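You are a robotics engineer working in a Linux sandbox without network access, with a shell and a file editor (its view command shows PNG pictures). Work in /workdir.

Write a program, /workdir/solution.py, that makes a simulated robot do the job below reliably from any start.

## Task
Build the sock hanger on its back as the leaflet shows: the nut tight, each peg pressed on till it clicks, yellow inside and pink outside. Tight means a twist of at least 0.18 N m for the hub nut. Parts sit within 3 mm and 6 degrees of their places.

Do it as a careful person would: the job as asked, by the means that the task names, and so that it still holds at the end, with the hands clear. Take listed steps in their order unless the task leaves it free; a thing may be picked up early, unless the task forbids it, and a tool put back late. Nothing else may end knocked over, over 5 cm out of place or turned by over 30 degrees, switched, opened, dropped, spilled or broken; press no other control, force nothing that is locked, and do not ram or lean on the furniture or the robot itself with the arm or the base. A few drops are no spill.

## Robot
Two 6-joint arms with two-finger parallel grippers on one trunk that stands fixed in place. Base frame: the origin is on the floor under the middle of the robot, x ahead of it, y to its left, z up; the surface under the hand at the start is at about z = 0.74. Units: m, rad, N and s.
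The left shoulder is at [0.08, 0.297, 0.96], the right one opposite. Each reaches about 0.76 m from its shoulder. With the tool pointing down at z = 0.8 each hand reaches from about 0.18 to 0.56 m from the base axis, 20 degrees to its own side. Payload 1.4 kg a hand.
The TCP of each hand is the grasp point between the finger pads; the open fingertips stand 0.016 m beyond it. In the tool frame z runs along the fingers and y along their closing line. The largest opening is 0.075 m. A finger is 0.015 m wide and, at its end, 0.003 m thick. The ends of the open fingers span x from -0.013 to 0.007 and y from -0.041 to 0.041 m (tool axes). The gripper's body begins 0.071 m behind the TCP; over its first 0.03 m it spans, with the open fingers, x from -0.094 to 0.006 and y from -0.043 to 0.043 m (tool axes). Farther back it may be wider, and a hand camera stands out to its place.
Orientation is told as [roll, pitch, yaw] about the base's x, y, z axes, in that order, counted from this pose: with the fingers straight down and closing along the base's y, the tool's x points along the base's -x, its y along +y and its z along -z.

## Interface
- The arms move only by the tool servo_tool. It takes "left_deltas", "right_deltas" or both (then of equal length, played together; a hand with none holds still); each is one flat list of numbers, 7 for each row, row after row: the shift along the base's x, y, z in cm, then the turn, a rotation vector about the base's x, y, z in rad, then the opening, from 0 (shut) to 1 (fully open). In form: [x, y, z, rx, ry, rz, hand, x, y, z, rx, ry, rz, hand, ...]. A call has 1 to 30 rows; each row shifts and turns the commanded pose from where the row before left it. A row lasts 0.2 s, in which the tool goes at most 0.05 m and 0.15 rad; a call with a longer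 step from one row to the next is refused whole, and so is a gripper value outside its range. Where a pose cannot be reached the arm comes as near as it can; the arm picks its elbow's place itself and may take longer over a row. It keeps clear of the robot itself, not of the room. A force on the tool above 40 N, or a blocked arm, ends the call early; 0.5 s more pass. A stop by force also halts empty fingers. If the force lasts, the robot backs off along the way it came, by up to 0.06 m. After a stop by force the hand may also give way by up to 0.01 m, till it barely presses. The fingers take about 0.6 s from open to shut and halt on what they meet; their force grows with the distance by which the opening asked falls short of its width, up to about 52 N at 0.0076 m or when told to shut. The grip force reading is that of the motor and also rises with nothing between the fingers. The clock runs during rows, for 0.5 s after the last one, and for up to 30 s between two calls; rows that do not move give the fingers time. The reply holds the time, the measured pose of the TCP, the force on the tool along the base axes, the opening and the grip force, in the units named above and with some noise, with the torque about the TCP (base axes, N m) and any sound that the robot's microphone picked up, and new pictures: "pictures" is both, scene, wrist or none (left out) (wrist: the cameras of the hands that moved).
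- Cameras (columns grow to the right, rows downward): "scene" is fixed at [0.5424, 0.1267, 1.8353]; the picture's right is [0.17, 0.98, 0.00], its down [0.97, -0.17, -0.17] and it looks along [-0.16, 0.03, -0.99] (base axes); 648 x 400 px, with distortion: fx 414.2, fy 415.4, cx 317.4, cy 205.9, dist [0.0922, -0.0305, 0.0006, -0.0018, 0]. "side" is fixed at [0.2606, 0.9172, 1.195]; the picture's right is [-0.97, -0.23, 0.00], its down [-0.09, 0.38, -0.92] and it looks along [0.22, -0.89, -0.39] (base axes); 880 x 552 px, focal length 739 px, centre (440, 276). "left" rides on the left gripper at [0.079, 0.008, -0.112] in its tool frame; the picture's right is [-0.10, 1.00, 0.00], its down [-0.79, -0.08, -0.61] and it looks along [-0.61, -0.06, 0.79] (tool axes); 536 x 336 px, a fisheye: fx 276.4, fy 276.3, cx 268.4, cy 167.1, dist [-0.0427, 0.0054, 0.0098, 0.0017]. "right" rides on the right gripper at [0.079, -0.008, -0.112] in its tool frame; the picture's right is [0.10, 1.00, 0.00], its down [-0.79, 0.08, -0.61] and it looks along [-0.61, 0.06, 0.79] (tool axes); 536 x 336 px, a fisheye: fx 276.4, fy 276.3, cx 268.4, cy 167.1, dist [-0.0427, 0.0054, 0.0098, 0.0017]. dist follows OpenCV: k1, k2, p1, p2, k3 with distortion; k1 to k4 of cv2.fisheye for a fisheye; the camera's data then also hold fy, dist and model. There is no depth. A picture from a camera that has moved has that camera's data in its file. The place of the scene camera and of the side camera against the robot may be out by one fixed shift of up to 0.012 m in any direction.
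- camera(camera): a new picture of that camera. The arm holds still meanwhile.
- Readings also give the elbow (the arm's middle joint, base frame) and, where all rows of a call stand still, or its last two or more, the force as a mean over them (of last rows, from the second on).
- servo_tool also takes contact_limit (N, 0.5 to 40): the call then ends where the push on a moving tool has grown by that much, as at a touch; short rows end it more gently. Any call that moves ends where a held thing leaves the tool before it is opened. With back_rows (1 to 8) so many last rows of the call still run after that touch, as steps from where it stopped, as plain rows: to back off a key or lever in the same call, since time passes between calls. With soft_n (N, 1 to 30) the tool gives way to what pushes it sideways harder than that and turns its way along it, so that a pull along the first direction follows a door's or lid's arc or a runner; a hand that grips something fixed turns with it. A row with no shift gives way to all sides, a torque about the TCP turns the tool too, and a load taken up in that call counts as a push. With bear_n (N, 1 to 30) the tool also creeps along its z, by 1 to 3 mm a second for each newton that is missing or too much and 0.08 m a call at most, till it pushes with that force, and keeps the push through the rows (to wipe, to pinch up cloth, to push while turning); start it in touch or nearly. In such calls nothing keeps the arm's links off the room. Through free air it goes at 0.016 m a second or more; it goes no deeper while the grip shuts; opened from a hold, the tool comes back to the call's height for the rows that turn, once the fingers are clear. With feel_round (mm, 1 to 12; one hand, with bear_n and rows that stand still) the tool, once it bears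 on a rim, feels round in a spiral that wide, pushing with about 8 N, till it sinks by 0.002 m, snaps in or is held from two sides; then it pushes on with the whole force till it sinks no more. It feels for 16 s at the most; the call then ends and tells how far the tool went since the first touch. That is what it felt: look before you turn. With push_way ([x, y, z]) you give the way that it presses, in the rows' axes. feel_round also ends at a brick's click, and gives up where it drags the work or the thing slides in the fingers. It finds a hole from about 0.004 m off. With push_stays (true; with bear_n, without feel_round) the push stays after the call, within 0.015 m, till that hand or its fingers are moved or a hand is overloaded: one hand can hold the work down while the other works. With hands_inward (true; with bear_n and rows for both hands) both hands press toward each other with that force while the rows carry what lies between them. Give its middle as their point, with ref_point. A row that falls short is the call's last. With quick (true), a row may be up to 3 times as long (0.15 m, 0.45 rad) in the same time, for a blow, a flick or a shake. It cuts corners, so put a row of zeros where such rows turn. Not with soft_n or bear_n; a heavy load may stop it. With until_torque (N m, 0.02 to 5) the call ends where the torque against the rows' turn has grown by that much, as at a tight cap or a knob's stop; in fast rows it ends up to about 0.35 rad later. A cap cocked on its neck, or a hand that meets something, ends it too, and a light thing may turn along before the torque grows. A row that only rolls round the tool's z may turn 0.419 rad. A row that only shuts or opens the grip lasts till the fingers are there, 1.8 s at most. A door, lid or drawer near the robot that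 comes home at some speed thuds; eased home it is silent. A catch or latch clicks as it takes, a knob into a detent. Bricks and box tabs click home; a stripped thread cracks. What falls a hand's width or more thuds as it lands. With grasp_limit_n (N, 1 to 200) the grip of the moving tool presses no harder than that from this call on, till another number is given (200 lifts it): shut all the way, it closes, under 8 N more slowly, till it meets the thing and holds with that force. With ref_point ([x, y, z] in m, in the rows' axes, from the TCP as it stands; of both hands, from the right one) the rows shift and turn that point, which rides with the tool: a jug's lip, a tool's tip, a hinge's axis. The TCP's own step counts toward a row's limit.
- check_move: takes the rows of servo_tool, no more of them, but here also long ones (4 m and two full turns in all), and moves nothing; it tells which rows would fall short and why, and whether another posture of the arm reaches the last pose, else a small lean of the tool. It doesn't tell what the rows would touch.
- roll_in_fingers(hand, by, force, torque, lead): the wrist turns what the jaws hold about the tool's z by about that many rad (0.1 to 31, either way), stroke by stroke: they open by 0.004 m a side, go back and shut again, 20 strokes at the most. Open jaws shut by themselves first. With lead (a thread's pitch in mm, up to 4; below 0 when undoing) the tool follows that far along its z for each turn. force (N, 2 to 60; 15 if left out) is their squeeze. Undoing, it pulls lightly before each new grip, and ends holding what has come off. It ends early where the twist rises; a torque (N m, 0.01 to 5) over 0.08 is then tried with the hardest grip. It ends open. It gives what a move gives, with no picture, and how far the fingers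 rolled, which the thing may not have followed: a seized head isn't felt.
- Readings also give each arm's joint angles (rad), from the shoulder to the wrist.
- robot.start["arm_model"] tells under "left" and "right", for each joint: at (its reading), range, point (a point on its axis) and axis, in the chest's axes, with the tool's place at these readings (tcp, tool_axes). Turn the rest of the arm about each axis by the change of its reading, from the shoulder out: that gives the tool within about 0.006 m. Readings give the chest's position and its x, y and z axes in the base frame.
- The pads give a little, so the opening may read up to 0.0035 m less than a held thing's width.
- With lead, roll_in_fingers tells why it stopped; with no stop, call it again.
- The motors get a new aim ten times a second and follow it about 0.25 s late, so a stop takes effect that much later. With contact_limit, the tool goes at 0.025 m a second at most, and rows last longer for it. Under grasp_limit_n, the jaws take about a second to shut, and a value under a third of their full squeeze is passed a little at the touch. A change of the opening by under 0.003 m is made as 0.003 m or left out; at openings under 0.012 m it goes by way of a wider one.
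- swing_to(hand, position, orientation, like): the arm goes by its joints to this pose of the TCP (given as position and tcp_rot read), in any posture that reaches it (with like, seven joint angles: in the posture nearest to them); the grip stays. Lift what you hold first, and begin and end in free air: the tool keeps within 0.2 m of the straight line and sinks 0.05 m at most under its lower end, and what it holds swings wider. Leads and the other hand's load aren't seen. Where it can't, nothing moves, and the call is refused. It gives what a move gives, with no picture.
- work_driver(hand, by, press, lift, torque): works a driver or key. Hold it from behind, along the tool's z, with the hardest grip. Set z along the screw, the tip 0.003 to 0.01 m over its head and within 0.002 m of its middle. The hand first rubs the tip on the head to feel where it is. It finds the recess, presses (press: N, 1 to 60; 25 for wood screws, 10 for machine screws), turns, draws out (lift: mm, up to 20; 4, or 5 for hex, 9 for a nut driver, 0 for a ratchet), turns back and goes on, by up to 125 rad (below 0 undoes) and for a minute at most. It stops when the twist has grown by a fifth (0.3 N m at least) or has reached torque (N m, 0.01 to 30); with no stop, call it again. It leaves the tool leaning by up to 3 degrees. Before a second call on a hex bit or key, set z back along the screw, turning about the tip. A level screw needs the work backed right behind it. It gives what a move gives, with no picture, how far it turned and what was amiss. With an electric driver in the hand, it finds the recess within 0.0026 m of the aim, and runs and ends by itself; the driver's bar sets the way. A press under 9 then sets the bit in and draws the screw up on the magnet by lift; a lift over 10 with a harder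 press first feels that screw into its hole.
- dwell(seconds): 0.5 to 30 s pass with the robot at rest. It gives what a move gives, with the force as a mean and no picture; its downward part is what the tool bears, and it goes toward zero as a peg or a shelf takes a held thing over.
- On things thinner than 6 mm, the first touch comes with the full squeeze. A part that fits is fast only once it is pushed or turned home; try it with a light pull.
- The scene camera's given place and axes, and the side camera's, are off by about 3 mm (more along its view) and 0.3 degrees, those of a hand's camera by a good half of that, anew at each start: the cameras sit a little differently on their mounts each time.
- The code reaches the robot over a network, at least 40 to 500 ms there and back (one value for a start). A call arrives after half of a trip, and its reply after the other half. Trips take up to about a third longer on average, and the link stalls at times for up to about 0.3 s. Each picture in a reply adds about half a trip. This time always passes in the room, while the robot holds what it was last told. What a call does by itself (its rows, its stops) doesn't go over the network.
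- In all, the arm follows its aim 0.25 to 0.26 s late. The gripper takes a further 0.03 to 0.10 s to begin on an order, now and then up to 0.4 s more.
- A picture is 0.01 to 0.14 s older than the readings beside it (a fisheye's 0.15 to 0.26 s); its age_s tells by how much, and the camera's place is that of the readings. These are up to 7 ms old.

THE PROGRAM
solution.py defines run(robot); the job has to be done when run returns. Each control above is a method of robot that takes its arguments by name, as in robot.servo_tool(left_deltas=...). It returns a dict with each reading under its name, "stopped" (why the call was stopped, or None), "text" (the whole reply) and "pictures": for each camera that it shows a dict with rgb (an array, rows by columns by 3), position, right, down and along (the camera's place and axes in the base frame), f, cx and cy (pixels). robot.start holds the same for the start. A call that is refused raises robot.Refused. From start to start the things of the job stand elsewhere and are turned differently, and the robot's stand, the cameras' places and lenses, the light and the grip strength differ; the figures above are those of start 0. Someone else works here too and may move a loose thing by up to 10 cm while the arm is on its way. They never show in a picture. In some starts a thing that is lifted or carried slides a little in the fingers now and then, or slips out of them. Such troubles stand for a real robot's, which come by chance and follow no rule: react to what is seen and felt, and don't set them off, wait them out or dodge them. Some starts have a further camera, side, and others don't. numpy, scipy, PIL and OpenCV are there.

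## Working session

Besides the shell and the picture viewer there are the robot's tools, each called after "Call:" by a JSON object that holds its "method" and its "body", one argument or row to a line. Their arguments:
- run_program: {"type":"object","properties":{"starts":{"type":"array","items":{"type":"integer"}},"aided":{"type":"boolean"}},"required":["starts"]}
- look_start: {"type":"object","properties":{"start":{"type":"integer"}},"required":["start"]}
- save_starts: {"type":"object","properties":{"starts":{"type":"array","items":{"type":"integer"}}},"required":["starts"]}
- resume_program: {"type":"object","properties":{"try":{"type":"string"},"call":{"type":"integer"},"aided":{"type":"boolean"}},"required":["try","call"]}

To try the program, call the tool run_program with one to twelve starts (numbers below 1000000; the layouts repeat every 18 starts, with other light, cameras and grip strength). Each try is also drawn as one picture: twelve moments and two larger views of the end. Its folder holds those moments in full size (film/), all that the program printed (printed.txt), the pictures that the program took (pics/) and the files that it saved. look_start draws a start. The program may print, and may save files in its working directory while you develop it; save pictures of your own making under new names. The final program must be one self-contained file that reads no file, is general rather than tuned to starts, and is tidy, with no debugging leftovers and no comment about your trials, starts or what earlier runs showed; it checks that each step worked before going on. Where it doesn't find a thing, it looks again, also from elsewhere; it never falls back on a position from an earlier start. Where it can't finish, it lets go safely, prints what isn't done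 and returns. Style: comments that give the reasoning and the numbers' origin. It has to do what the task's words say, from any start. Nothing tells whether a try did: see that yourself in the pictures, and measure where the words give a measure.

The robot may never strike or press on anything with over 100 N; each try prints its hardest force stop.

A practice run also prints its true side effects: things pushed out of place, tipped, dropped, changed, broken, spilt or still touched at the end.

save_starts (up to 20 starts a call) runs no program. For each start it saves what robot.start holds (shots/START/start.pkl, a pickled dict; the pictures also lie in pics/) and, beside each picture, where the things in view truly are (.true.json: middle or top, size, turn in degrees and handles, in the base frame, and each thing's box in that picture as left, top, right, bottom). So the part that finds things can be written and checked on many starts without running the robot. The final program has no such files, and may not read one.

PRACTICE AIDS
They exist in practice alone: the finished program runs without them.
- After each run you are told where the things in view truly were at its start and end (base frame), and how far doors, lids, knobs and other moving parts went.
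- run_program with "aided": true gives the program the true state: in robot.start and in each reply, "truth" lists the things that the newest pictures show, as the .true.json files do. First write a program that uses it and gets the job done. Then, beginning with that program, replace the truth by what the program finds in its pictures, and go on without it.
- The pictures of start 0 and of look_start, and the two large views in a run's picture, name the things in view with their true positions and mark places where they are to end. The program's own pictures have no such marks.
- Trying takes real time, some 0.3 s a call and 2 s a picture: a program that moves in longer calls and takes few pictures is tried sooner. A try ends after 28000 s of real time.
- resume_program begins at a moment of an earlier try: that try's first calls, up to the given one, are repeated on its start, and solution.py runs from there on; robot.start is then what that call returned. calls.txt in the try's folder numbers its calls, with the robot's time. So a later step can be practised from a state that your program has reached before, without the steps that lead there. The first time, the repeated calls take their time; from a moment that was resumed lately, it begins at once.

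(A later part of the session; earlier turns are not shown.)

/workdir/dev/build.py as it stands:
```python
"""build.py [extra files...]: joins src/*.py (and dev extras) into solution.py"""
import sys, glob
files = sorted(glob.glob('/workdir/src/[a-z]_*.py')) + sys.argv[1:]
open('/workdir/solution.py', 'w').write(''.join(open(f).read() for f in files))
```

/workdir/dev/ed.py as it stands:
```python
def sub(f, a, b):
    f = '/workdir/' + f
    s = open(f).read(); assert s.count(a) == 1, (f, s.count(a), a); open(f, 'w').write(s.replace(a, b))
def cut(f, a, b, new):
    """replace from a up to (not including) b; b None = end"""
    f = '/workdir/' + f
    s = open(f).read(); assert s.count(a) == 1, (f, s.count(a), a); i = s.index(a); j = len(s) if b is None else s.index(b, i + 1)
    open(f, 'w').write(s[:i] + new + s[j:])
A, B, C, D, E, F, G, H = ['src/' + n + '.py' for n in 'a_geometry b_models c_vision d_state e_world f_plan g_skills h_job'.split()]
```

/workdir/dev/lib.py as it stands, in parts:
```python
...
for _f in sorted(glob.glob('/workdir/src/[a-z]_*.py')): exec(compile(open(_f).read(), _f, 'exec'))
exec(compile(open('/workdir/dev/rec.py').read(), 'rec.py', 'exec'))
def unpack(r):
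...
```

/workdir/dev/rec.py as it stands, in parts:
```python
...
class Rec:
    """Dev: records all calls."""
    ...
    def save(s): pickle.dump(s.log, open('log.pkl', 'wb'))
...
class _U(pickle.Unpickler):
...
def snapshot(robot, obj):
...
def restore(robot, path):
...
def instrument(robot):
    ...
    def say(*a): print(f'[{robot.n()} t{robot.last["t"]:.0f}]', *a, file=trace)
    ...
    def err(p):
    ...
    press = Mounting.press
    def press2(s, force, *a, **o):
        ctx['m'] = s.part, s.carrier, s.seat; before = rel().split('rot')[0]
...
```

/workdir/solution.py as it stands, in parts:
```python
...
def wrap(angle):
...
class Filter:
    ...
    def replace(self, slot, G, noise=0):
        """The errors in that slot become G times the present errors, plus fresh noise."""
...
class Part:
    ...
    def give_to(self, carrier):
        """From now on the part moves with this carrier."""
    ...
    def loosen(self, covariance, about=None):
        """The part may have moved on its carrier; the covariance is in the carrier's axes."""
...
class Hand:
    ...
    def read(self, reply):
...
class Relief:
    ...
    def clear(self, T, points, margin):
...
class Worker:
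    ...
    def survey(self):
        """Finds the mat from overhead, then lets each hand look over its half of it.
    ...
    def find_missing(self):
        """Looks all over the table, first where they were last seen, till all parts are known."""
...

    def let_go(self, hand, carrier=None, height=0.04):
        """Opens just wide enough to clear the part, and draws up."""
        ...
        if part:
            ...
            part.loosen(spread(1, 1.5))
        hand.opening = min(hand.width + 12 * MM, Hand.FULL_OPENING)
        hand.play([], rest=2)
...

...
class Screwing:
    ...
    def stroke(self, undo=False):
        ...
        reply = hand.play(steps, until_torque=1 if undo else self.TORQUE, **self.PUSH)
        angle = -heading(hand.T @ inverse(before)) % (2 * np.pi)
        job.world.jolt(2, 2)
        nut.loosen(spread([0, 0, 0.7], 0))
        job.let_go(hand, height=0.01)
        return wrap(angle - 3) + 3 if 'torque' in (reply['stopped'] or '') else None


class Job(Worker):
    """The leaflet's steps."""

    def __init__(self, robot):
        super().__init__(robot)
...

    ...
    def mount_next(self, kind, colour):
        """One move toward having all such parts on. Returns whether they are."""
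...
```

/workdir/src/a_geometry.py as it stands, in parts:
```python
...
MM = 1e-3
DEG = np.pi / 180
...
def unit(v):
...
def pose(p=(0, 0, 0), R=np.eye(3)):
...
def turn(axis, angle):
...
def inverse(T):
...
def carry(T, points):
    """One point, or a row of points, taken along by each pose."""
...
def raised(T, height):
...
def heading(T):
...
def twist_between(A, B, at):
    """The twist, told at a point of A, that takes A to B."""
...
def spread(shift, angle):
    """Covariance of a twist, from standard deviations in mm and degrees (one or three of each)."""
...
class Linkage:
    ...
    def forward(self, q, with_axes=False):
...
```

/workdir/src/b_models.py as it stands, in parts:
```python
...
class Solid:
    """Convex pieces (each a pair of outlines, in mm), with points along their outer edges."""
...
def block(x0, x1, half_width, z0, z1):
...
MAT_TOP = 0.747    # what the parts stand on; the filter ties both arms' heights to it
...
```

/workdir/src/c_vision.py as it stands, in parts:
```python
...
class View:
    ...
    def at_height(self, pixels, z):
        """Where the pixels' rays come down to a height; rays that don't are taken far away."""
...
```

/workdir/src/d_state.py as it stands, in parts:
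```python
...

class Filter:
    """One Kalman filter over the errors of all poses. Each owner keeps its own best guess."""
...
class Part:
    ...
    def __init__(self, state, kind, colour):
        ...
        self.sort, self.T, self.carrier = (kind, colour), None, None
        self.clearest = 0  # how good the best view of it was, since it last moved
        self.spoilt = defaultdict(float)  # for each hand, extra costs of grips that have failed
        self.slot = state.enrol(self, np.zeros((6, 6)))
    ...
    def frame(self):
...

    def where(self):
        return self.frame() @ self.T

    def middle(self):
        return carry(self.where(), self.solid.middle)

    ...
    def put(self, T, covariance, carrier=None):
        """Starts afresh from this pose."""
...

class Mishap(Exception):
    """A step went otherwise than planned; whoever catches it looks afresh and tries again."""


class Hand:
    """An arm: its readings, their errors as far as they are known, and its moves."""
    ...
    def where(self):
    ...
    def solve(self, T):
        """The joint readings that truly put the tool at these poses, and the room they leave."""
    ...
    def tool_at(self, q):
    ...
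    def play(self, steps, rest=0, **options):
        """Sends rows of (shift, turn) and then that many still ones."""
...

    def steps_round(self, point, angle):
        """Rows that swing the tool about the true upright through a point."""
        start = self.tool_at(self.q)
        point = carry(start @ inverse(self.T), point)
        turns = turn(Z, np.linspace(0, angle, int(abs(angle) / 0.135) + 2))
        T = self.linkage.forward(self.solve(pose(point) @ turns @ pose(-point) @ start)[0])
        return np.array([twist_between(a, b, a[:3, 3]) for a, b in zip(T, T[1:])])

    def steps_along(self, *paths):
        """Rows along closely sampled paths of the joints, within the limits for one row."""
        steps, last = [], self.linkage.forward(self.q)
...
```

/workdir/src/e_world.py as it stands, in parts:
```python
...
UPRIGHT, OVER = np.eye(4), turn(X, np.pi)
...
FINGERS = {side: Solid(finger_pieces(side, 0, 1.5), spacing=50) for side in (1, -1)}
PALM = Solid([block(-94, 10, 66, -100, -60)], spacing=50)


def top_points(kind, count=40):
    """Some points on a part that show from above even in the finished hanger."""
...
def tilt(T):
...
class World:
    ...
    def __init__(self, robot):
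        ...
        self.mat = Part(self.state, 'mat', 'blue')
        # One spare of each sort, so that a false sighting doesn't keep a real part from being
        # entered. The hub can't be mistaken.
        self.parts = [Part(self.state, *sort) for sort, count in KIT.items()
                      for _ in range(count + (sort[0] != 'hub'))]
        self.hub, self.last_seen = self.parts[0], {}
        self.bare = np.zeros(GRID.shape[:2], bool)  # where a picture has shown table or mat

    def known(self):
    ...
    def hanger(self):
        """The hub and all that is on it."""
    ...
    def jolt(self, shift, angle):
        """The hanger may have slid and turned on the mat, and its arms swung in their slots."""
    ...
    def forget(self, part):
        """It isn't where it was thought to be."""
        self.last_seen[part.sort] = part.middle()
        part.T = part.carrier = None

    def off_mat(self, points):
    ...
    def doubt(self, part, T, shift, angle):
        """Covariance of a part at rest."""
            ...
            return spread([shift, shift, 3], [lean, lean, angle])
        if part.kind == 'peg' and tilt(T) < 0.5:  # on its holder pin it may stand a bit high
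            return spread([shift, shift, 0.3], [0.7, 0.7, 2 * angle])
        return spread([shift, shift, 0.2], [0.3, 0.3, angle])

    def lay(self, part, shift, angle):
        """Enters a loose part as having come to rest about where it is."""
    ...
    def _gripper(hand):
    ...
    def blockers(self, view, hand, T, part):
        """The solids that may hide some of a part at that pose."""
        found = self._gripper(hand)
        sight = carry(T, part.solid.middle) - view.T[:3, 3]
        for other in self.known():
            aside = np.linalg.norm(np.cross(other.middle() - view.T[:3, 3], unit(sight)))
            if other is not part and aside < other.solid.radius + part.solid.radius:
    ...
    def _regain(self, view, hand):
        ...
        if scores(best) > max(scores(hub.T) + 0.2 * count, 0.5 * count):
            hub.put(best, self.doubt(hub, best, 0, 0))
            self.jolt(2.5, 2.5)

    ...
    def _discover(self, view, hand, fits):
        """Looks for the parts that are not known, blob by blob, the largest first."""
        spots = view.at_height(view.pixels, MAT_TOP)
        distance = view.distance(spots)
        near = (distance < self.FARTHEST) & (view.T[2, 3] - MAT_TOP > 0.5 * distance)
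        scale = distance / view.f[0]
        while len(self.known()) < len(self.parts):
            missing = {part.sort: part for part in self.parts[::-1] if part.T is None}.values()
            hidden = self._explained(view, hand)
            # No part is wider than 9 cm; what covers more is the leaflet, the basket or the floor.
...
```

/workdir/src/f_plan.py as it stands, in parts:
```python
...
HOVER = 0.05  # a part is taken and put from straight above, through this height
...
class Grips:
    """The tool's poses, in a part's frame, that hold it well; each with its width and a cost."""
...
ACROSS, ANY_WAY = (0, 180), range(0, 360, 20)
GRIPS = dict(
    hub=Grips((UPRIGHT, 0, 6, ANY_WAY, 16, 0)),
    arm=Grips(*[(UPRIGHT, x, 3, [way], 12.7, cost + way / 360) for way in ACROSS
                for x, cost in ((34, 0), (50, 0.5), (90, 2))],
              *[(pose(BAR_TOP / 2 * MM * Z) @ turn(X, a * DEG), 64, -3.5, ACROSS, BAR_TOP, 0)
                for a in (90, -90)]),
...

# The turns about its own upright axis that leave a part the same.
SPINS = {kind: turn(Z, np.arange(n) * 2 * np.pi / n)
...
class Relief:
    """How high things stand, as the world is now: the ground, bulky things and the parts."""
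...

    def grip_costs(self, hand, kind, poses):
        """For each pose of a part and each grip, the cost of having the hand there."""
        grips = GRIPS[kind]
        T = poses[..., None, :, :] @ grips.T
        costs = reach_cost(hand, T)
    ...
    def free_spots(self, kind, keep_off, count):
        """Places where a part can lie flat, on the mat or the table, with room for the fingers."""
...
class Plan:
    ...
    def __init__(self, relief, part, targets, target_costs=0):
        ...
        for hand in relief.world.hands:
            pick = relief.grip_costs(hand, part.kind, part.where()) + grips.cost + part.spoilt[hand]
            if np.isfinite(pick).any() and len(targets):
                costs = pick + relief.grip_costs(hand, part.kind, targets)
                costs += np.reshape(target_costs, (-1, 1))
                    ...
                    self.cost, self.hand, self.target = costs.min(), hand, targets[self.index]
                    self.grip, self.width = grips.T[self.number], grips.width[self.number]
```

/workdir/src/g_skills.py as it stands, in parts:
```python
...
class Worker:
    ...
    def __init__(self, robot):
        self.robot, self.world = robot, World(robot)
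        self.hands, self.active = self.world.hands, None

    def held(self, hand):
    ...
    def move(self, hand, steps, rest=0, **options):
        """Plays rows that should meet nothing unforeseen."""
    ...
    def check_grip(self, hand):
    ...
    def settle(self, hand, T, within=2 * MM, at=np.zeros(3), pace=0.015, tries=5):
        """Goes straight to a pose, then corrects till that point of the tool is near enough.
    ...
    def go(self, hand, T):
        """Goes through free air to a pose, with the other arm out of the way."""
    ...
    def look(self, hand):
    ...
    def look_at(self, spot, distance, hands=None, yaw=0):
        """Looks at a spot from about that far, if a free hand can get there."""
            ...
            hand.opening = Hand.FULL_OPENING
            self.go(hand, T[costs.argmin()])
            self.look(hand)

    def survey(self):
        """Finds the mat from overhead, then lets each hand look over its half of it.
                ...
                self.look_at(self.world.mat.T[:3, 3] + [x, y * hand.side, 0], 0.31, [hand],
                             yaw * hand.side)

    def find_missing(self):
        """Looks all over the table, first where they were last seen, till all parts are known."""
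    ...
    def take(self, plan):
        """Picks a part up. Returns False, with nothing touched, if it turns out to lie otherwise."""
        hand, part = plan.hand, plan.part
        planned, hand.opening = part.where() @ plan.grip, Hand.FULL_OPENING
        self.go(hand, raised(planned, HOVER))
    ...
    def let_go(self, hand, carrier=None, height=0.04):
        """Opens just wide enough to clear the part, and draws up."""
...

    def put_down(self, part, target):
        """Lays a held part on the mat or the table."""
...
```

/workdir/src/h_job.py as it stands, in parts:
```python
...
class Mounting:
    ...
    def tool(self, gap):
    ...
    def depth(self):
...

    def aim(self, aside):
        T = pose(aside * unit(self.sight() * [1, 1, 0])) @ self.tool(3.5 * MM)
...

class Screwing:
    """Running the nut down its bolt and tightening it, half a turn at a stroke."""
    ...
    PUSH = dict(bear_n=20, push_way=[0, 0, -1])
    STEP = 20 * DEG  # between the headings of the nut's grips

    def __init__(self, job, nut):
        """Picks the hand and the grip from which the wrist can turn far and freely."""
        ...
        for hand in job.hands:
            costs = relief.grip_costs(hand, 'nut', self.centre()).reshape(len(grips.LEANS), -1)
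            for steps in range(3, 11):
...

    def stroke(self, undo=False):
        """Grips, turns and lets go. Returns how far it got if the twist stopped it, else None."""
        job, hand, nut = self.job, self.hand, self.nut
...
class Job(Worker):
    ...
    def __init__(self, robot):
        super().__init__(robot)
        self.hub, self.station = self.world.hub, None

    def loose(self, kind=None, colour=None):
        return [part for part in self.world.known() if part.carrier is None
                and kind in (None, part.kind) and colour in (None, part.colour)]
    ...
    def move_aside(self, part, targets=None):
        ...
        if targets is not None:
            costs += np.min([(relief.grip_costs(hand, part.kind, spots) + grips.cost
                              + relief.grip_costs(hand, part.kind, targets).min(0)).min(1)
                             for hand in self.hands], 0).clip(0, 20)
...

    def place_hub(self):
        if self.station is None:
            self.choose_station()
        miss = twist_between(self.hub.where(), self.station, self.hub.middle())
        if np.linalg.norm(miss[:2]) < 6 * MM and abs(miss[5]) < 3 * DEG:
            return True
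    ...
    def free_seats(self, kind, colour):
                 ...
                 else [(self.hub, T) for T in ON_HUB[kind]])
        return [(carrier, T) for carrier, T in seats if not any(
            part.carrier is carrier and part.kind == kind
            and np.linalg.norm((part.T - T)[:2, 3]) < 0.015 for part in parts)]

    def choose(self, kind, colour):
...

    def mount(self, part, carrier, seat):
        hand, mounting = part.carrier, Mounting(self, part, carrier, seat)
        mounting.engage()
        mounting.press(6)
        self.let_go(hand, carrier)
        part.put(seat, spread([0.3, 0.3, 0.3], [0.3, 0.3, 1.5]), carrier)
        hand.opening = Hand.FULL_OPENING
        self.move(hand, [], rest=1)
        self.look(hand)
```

View /workdir/v/m1.png

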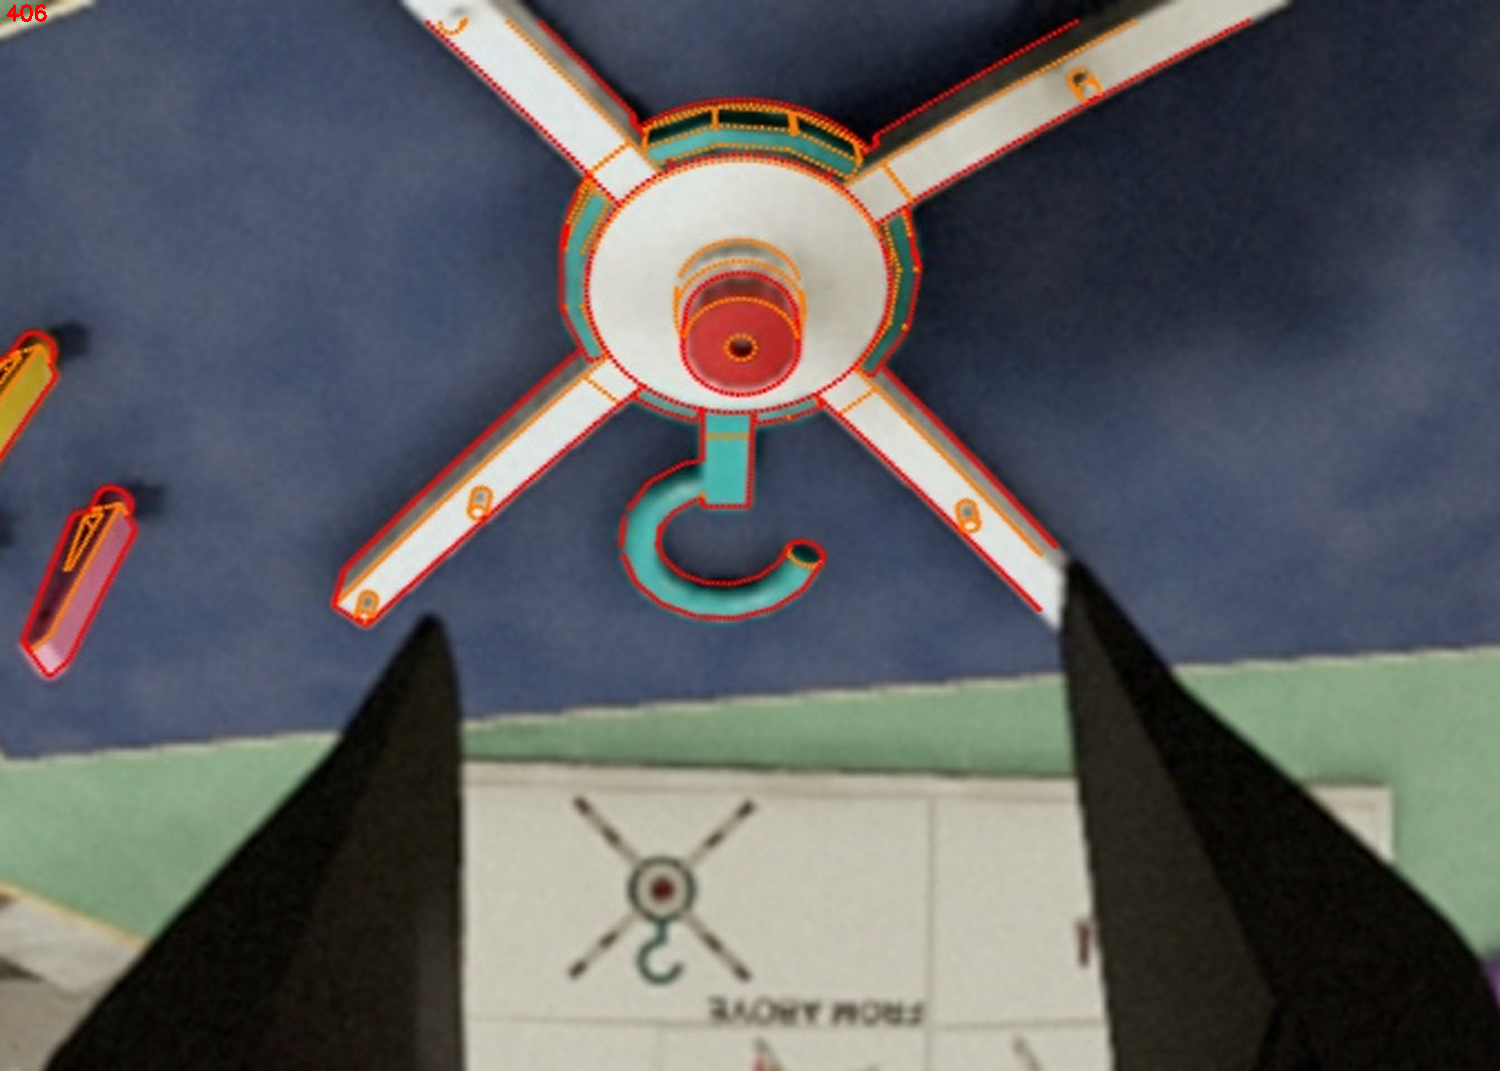

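```bash
cd /workdir/dev; python - <<'EOF'
from ed import *
# --- state
sub(D, """        self.clearest = 0  # how good the best view of it was, since it last moved
""", """        self.seat = None   # its place on the carrier, once it is mounted
        self.clearest = 0  # how good the best view of it was, since it last moved
""")
sub(D, """    def where(self):
        return self.frame() @ self.T
""", """    def where(self):
        if self.T is None:
            raise Mishap(f'the {self} is no longer where it was')
        return self.frame() @ self.T
""")
cut(D, "class Mishap(Exception):", "class Hand:", "")
sub(D, "class Filter:", '''class Mishap(Exception):
    """A step went otherwise than planned; whoever catches it looks afresh and tries again."""


class Filter:''')
cut(D, "    def steps_round(self", "    def steps_along", '''    def steps_round(self, point, angle):
        """Rows that swing the tool about the true upright through a point, as far as it can go."""
        start = self.tool_at(self.q)
        point = carry(start @ inverse(self.T), point)
        turns = turn(Z, np.linspace(0, angle, int(abs(angle) / 0.135) + 2))
        q, room = self.solve(pose(point) @ turns @ pose(-point) @ start)
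        T = self.linkage.forward(q[np.minimum.accumulate(room) > 0.01])
        return np.array([twist_between(a, b, a[:3, 3]) for a, b in zip(T, T[1:])])

''')
# --- world
sub(E, """PALM = Solid([block(-94, 10, 66, -100, -60)], spacing=50)
""", """PALM = Solid([block(-94, 10, 66, -100, -60)], spacing=50)
# A held peg's top is in the gripper's shade, whose edge is easily taken for the peg's.
SHADE = Solid([block(-8.3, 8.3, 6.4, 42, 68)], spacing=50)
""")
sub(E, """        found = self._gripper(hand)
        sight""", """        found = self._gripper(hand)
        if part.kind == 'peg' and part.carrier is hand:
            found.append((SHADE, T))
        sight""")
sub(E, """        part.T = part.carrier = None
""", """        part.T = part.carrier = part.seat = None
""")
sub(E, """        if part.kind == 'peg' and tilt(T) < 0.5:  # on its holder pin it may stand a bit high
            return spread([shift, shift, 0.3], [0.7, 0.7, 2 * angle])
        return spread([shift, shift, 0.2], [0.3, 0.3, angle])
""", """        if part.kind == 'peg' and tilt(T) < 0.5:  # it has some play on its holder pin
            return spread([shift, shift, 0.1], [0.5, 0.5, 2 * angle])
        return spread([shift, shift, 0.1], [0.1, 0.1, angle])
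""")
sub(E, """            hub.put(best, self.doubt(hub, best, 0, 0))
""", """            hub.T = best
            self.lay(hub, 0, 0)
""")
sub(E, """        self.hub, self.last_seen = self.parts[0], {}
""", """        self.hub, self.last_seen, self.surveyed = self.parts[0], {}, False
""")
sub(E, """        # One spare of each sort, so that a false sighting doesn't keep a real part from being
        # entered. The hub can't be mistaken.
""", """        # One spare of each sort, so that a false sighting in the first survey doesn't keep a real
        # part from being entered. The hub can't be mistaken.
""")
sub(E, """        spots = view.at_height(view.pixels, MAT_TOP)
        distance = view.distance(spots)
        near = (distance < self.FARTHEST) & (view.T[2, 3] - MAT_TOP > 0.5 * distance)
        scale = distance / view.f[0]
        while len(self.known()) < len(self.parts):
            missing = {part.sort: part for part in self.parts[::-1] if part.T is None}.values()
""", """        def wanted():
            return {part.sort: part for part in self.parts[::-1] if part.T is None
                    and (part.sort in self.missing() or not self.surveyed)}.values()

        if not wanted():
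            return
        distance = view.distance(view.at_height(view.pixels, MAT_TOP))
        near = (distance < self.FARTHEST) & (view.T[2, 3] - MAT_TOP > 0.5 * distance)
        scale = distance / view.f[0]
        while missing := wanted():
""")
# --- plan
sub(F, """    def grip_costs(self, hand, kind, poses):
        \"\"\"For each pose of a part and each grip, the cost of having the hand there.\"\"\"
        grips = GRIPS[kind]
""", """    def grip_costs(self, hand, grips, poses):
        \"\"\"For each pose of a part and each grip, the cost of having the hand there.\"\"\"
""")
sub(F, "relief.grip_costs(hand, part.kind, part.where())", "relief.grip_costs(hand, grips, part.where())")
sub(F, "relief.grip_costs(hand, part.kind, targets)", "relief.grip_costs(hand, grips, targets)")
sub(F, """# The turns about its own upright axis""", """# Where the fingers close round a bar to swing it on its pin: far out, on the hook at its side.
FAR_GRIPS = dict(arm=Grips((UPRIGHT, 112, 4, ACROSS, 12.7, 0)),
                 hook=Grips((pose(-24.9 * MM * Y), 66.2, 2.5, ACROSS, 11, 0)))

# The turns about its own upright axis""")
sub(F, """                    self.grip, self.width = grips.T[self.number], grips.width[self.number]
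""", """                    self.grip, self.width = grips.T[self.number], grips.width[self.number]

    def spoil(self):
        \"\"\"Makes this grip, and those within about 20 degrees of it, dearer from now on.\"\"\"
        alike = np.linalg.norm(GRIPS[self.part.kind].T - self.grip, axis=(1, 2)) < 0.5
        self.part.spoilt[self.hand] += 0.7 * alike
""")
# --- skills
sub(G, """        self.hands, self.active = self.world.hands, None
""", """        self.hands, self.active, self.plan = self.world.hands, None, None
""")
sub(G, """                             yaw * hand.side)
""", """                             yaw * hand.side)
        self.world.surveyed = True
""")
sub(G, """        hand, part = plan.hand, plan.part
        planned,""", """        self.plan, hand, part = plan, plan.hand, plan.part
        planned,""")
cut(G, "    def put_down(self", None, '''    def press(self, hand, force, rest=10, **options):
        """Pushes straight down. The robot may end such a call by itself, which is no mishap."""
        reply = hand.play([], rest, bear_n=force, push_way=[0, 0, -1], **options)
        self.check_grip(hand)
        return reply

    def look_back(self, hand):
        """Looks at what the hand has just left, with the fingers out of the picture's middle."""
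        hand.opening = Hand.FULL_OPENING
        self.move(hand, [], rest=1)
        return self.look(hand)

    def put_down(self, part, target):
        """Lays a held part on the mat or the table."""
        hand = part.carrier
        self.go(hand, raised(target, HOVER) @ inverse(part.T))
        self.look(hand)
        self.settle(hand, raised(target, 6 * MM) @ inverse(part.T), 1.5 * MM)
        self.press(hand, 3, 6)
        self.let_go(hand)
        self.world.lay(part, 2, 3)
        self.look_back(hand)
''')
# --- job
cut(H, "    def aim(self, aside):", "class Screwing:", '''    def aim(self, along=0, across=0):
        """Holds the hole just above the pin, or that far off it, along the view or across it."""
        ahead = unit(self.sight() * [1, 1, 0])
        T = pose(along * ahead + across * np.cross(Z, ahead)) @ self.tool(3.5 * MM)
        self.job.settle(self.hand, T, np.array([0.6, 0.6, 2]) * MM, self.part.T[:3, 3], tries=8)

    def press(self, force, rest=10, **options):
        self.job.world.jolt(1, 1)
        return self.job.press(self.hand, force, rest, **options)

    def lift(self, height):
        self.job.settle(self.hand, raised(self.hand.T, height), 4 * MM, pace=0.005)

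    def rest_on_pin(self):
        """Takes in that the part rests on the pin's top, and lifts it off.

        A picture leaves open how far along the line of sight the hole is; the height settles that.
        """
        shift = 0.8 * self.depth() * self.sight() / self.sight()[2]
        self.part.T = pose(shift @ self.hand.T[:3, :3]) @ self.part.T
        self.lift(5 * MM)

    def goes_in(self, **options):
        """Presses lightly, and tells whether the pin is in the hole; a peg must click, too."""
        self.press(6, **options)
        if self.part.kind == 'nut':  # it sinks by 3.5 mm, till the thread begins
            return self.depth() > 2 * MM
        if self.part.kind != 'peg':
            return self.depth() > 5 * MM
        # A peg sinks by 2 mm, then takes about 15 N; from 27 N on it slides in the fingers.
        touch = self.depth()
        for force in (19, 26):
            if 'heard' in self.press(force, 12):
                return True
            if self.depth() < touch + MM:
                return False
        return False

    def engage(self):
        """Tries till the pin is in the hole."""
        for _ in range(3):
            self.approach()
            if self.part.kind == 'nut':  # 3.5 mm is too little to tell without a touch beside it
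                self.aim(across=4.5 * MM)
                self.press(6)
                self.rest_on_pin()
            for along in (0, 0, 1.3 * MM, -1.3 * MM):
                self.aim(along)
                if self.goes_in():
                    return
                self.rest_on_pin()
            # Feeling round comes last, since it tends to drag the light hanger along.
            self.aim()
            if self.goes_in(rest=3, feel_round=4):
                return
            self.lift(0.03)
        raise Mishap(f'the {self.part} does not go on')


''')
sub(H, "relief.grip_costs(hand, 'nut', self.centre())", "relief.grip_costs(hand, grips, self.centre())")
sub(H, """(relief.grip_costs(hand, part.kind, spots) + grips.cost
                              + relief.grip_costs(hand, part.kind, targets)""", """(relief.grip_costs(hand, grips, spots) + grips.cost
                              + relief.grip_costs(hand, grips, targets)""")
sub(H, """        self.hub, self.station = self.world.hub, None
""", """        self.hub, self.station = self.world.hub, None
        self.tight = False
        self.corrections = 0  # how often the nut was eased to set the bars straight
""")
sub(H, """    def place_hub(self):
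        if self.station is None:
""", """    def place_hub(self):
        if len(self.world.hanger()) > 1:
            return True
        if self.station is None:
""")
sub(H, """        return [(carrier, T) for carrier, T in seats if not any(
            part.carrier is carrier and part.kind == kind
            and np.linalg.norm((part.T - T)[:2, 3]) < 0.015 for part in parts)]
""", """        return [(carrier, T) for carrier, T in seats if not any(
            part.carrier is carrier and np.allclose(part.seat[:3, 3], T[:3, 3]) for part in parts)]
""")
cut(H, "    def mount(self, part", None, '''    def mount(self, part, carrier, seat):
        hand, mounting = part.carrier, Mounting(self, part, carrier, seat)
        mounting.engage()
        if part.kind == 'nut':  # a first turn makes the thread catch before the nut is let go
            hand.play(hand.steps_round(part.middle(), -0.8), 1, bear_n=10, push_way=[0, 0, -1])
            self.tight = False
        elif part.kind != 'peg':
            mounting.press(6)
        self.let_go(hand, carrier)
        part.seat = seat
        part.put(seat, spread([0.3, 0.3, 0.1], [0.1, 0.1, 1.5]), carrier)
        if part.kind == 'nut':
            part.T = raised(seat, Screwing.TRAVEL)
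        if not self.confirm(part, self.look_back(hand)):
            self.world.forget(part)
            raise Mishap(f'the {part} has not stayed on')

    def confirm(self, part, fits):
        """Whether a part shows where it should be, in that picture or else from another side."""
        for yaw in (0.6, -0.6, None):
            if part in fits and fits[part].good:
                return True
            if yaw:
                self.world.jolt(3, 3)
                fits = self.look_at(part.middle(), 0.25, yaw=yaw)
        return False

    def crooked(self):
        """The bars that have swung so far in their slots that their middles are 2 mm off."""
        return [part for part in self.world.hanger() if part.kind in FAR_GRIPS and np.linalg.norm(
            carry(part.T - part.seat, part.solid.middle)[:2]) > 2 * MM]

    def straighten(self, bar):
        """Closes the fingers round a bar's proper place, but so loosely that they only swing it."""
        grips, relief = FAR_GRIPS[bar.kind], Relief(self.world, bar)
        costs = np.array([relief.grip_costs(hand, grips, bar.where()) for hand in self.hands])
        if not np.isfinite(costs.min()):
            return
        k, number = np.unravel_index(costs.argmin(), costs.shape)
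        hand, grip = self.hands[k], grips.T[number]
        hand.opening = Hand.FULL_OPENING
        self.go(hand, raised(bar.where() @ grip, 0.03))
        self.look(hand)
        # The fingers stop 1 mm short on each side, so they aim that much past the middle.
        past = pose(-MM * np.sign(heading(inverse(bar.seat) @ bar.T)) * Y)
        T = self.hub.where() @ bar.seat @ past @ grip
        hand.opening = grips.width[number] + 0.022
        self.settle(hand, raised(T, 0.018), 2 * MM)
        self.settle(hand, T, 1.2 * MM)
        hand.opening = grips.width[number] + 2 * MM
        self.move(hand, [], rest=2)
        self.let_go(hand)
        bar.put(bar.seat, spread([0.3, 0.3, 0.1], [0.1, 0.1, 2]), self.hub)
        self.world.jolt(1, 1)
        self.look_back(hand)

    def tighten(self):
        """One go at having the nut tight with the bars straight. Returns whether it is."""
        if self.tight:
            return True
        nut = next(part for part in self.world.hanger() if part.kind == 'nut')
        screwing = Screwing(self, nut)
        screwing.run_down()
        self.look_at(self.hub.middle(), 0.3)
        if nut.T[2, 3] > nut.seat[2, 3] + 2.5 * MM:
            screwing.stroke(undo=True)
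            raise Mishap('the nut is stuck above its seat')
        # The bars have 4 degrees of play in their slots, and stay as the nut clamps them.
        self.tight = not self.crooked() or self.corrections == 2
        if not self.tight:
            self.corrections += 1
            screwing.stroke(undo=True)
            for bar in self.crooked():
                self.straighten(bar)
        return False

    def retire(self, mishap=False):
        """Frees the hand that is at work, putting down what it holds, and draws it up."""
        hand = self.active
        if hand is None:
            return
        part = self.held(hand)
        if part is None:
            self.let_go(hand)
            return
        self.settle(hand, raised(hand.T, 0.03), 0.01)
        relief = Relief(self.world)
        keep_off = carry(self.station, HANGER)
        spots = relief.free_spots(part.kind, keep_off, 200)
        costs = relief.grip_costs(hand, GRIPS[part.kind], spots)[:, self.plan.number]
        costs += 4 * np.linalg.norm(carry(spots, part.solid.middle) - part.middle(), axis=1)
        self.put_down(part, spots[costs.argmin()])
''')
sub(H, """    STEP = 20 * DEG  # between the headings of the nut's grips
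""", """    STEP = 20 * DEG     # between the headings of the nut's grips
    TRAVEL = 5.6 * MM   # from where the thread begins to the seat, at 1 mm a turn
""")
sub(H, """    def stroke(self, undo=False):
""", '''    def run_down(self):
        """Turns till two strokes running end on the twist, the second of them almost at once."""
        stopped = False
        for _ in range(int(60 / self.angle)):
            angle = self.stroke()
            if stopped and angle is not None and angle < 0.7:
                return
            stopped = angle is not None
        raise Mishap('the nut does not get tight')

    def stroke(self, undo=False):
''')
sub(G, """            self.go(hand, T[costs.argmin()])
            self.look(hand)
""", """            self.go(hand, T[costs.argmin()])
            return self.look(hand)
        return {}
""")
EOF
grep -n "grip_costs" ../src/*.py
```

```text
../src/f_plan.py:98:    def grip_costs(self, hand, grips, poses):
../src/f_plan.py:154:            pick = relief.grip_costs(hand, grips, part.where()) + grips.cost + part.spoilt[hand]
../src/f_plan.py:156:                costs = pick + relief.grip_costs(hand, grips, targets)
../src/h_job.py:125:            costs = relief.grip_costs(hand, grips, self.centre()).reshape(len(grips.LEANS), -1)
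../src/h_job.py:230:            costs += np.min([(relief.grip_costs(hand, grips, spots) + grips.cost
../src/h_job.py:231:                              + relief.grip_costs(hand, grips, targets).min(0)).min(1)
../src/h_job.py:337:        costs = np.array([relief.grip_costs(hand, grips, bar.where()) for hand in self.hands])
../src/h_job.py:391:        costs = relief.grip_costs(hand, GRIPS[part.kind], spots)[:, self.plan.number]
```

```bash
cd /workdir/dev; python - <<'EOF'
from ed import *
sub(H, """        self.let_go(hand, carrier)
        part.seat = seat
        part.put(seat, spread([0.3, 0.3, 0.1], [0.1, 0.1, 1.5]), carrier)
        if part.kind == 'nut':
            part.T = raised(seat, Screwing.TRAVEL)
        if not self.confirm(part, self.look_back(hand)):
""", """        part.seat = seat
        part.put(raised(seat, Screwing.TRAVEL * (part.kind == 'nut')), self.SEATED, carrier)
        self.let_go(hand)
        fits = self.look_back(hand)
        if part.kind != 'peg' and not self.confirm(part, fits):  # a peg's click is proof enough
""")
sub(H, "bar.put(bar.seat, spread([0.3, 0.3, 0.1], [0.1, 0.1, 2]), self.hub)", "bar.put(bar.seat, self.SEATED, self.hub)")
sub(H, """    \"\"\"The leaflet's steps.\"\"\"
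""", """    \"\"\"The leaflet's steps.\"\"\"
    SEATED = spread([0.3, 0.3, 0.1], [0.1, 0.1, 1.5])
""")
sub(G, """    def let_go(self, hand, carrier=None, height=0.04):""", """    def let_go(self, hand, height=0.04):""")
sub(G, """        part = self.held(hand)
        if part:
            part.give_to(carrier)
            part.loosen(spread(1, 1.5))
        hand.opening = min""", """        hand.opening = min""")
sub(G, """        self.let_go(hand)
        self.world.lay(part, 2, 3)
""", """        part.give_to(None)
        self.world.lay(part, 2, 3)
        self.let_go(hand)
""")
sub(H, "            if 'heard' in self.press(force, 12):\n", "            if self.press(force, 12).get('heard', '') in ('snap', 'click'):\n")
sub(H, """        nut.loosen(spread([0, 0, 0.7], 0))
""", """        nut.T[2, 3] = max(nut.T[2, 3] - angle / (2 * np.pi) * MM, nut.seat[2, 3])
        nut.loosen(spread([0, 0, 0.5], 0))
""")
sub(H, """        angle = -heading(hand.T @ inverse(before)) % (2 * np.pi)
""", """        middle = -1.5 if undo else 1.5
        angle = middle - wrap(heading(hand.T @ inverse(before)) + middle)  # clockwise from above
""")
sub(H, "return wrap(angle - 3) + 3 if", "return angle if")
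sub(H, "    def retire(self, mishap=False):", "    def retire(self):")
s = open('/workdir/' + H).read()
s += '''
    def build(self):
        """Always works on the leaflet's first unfinished step. Returns the steps left undone."""
        steps = [('lay the hub on the mat', self.place_hub),
                 ('put in the four arms', lambda: self.mount_next('arm', 'white')),
                 ('put in the hook', lambda: self.mount_next('hook', 'teal')),
                 ('put on the clamp disc', lambda: self.mount_next('disc', 'white')),
                 ('put on the nut', lambda: self.mount_next('nut', 'red')),
                 ('tighten the nut', self.tighten),
                 ('press on the yellow pegs', lambda: self.mount_next('peg', 'yellow')),
                 ('press on the pink pegs', lambda: self.mount_next('peg', 'pink'))]
        done, progress, patience, upset = 0, 0, self.PATIENCE, False
        while done < len(steps) and patience > 0:
            try:
                if upset:
                    self.retire()
                upset = False
                if not self.world.surveyed:
                    self.survey()
                self.find_missing()
                for done, (_, step) in enumerate(steps):
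                    if not step():
                        break
                else:
                    done = len(steps)
            except (Mishap, self.robot.Refused) as mishap:
                print(f'Trying again, since {mishap}.')
                upset, patience = True, patience - 1
                if self.plan:
                    self.plan.spoil()
            patience -= 1
            if len(self.world.hanger()) > progress:
                progress, patience = len(self.world.hanger()), self.PATIENCE
        return [name for name, _ in steps[done:]]

    def leave(self):
        """Lets go of everything and takes the hands clear."""
        for action in (self.retire, self.park):
            try:
                action()
            except (Mishap, self.robot.Refused) as mishap:
                print(f'While leaving, {mishap}.')


def run(robot):
    job = Job(robot)
    try:
        undone = job.build()
    finally:
        job.leave()
    print('Not done: ' + '; '.join(undone) + '.' if undone else 'The sock hanger is built.')
'''
s = s.replace("""    SEATED = spread(""", """    PATIENCE = 20  # moves without one more part on the hanger; a mishap counts twice
    SEATED = spread(""")
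open('/workdir/' + H, 'w').write(s)
EOF
cat > main3.py <<'EOF'

RESUME = None
_run = run
def run(robot):
    robot = Rec(robot); say = instrument(robot)
    job = restore(robot, '/workdir/runs/' + RESUME) if RESUME else None
    fm = Job.find_missing
    def fm2(s):
        snapshot(robot, s); return fm(s)
    Job.find_missing = fm2
    mi = Mishap.__init__
    Mishap.__init__ = lambda s, *a: (say('MISHAP', *a), mi(s, *a))[1]
    st = Screwing.stroke
    def st2(s, undo=False):
        r = st(s, undo); say('stroke', s.hand.name, f'{s.angle:.1f} lean {180 - tilt(s.grip) / DEG:.0f}', undo, r, f'z {(s.nut.T - s.nut.seat)[2, 3] / MM:.1f}', say.err(s.nut), [round(heading(inverse(p.seat) @ p.T) / DEG, 1).item() for p in s.job.world.hanger() if p.kind in FAR_GRIPS]); return r
    Screwing.stroke = st2
    sn = Job.straighten
    def sn2(s, bar):
        a = heading(inverse(bar.seat) @ bar.T) / DEG; sn(s, bar); say(f'straighten {bar} {a:.1f} -> {heading(inverse(bar.seat) @ bar.T) / DEG:.1f}')
    Job.straighten = sn2
    try:
        if job:
            job.__dict__.update({k: v for k, v in Job(robot).__dict__.items() if k not in job.__dict__}); PREP(job)
            undone = job.build(); job.leave(); print(undone)
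        else: _run(robot)
    except Exception: print(traceback.format_exc()[-600:])
    finally: robot.save()
def PREP(job): pass
EOF
python - <<'EOF'
import re
s=open('/workdir/dev/rec.py').read()
s=s.replace("""    def press2(s, force, *a, **o):""","""    def press2(s, force, *a, **o):""")
open('/workdir/dev/rec.py','w').write(s)
EOF
python build.py rec.py main3.py; python -c "import ast;ast.parse(open('/workdir/solution.py').read())"; python -m pyflakes ../solution.py 2>&1 | head
```

```text
python3.13: No module named pyflakes
```

```bash
cd /workdir/dev; python - <<'EOF'
from ed import *
sub(H, """            self.let_go(hand)
            return
        self.settle(hand, raised(hand.T, 0.03), 0.01)
""", """            return self.let_go(hand, rise)
        self.settle(hand, raised(hand.T, rise), 0.01)
""")
sub(H, """        part = self.held(hand)
        if part is None:
""", """        part, rise = self.held(hand), np.clip(0.89 - hand.T[2, 3], 0, 0.04)
        if part is None:
""")
EOF
python build.py rec.py main3.py
```

```text
(no output)
```

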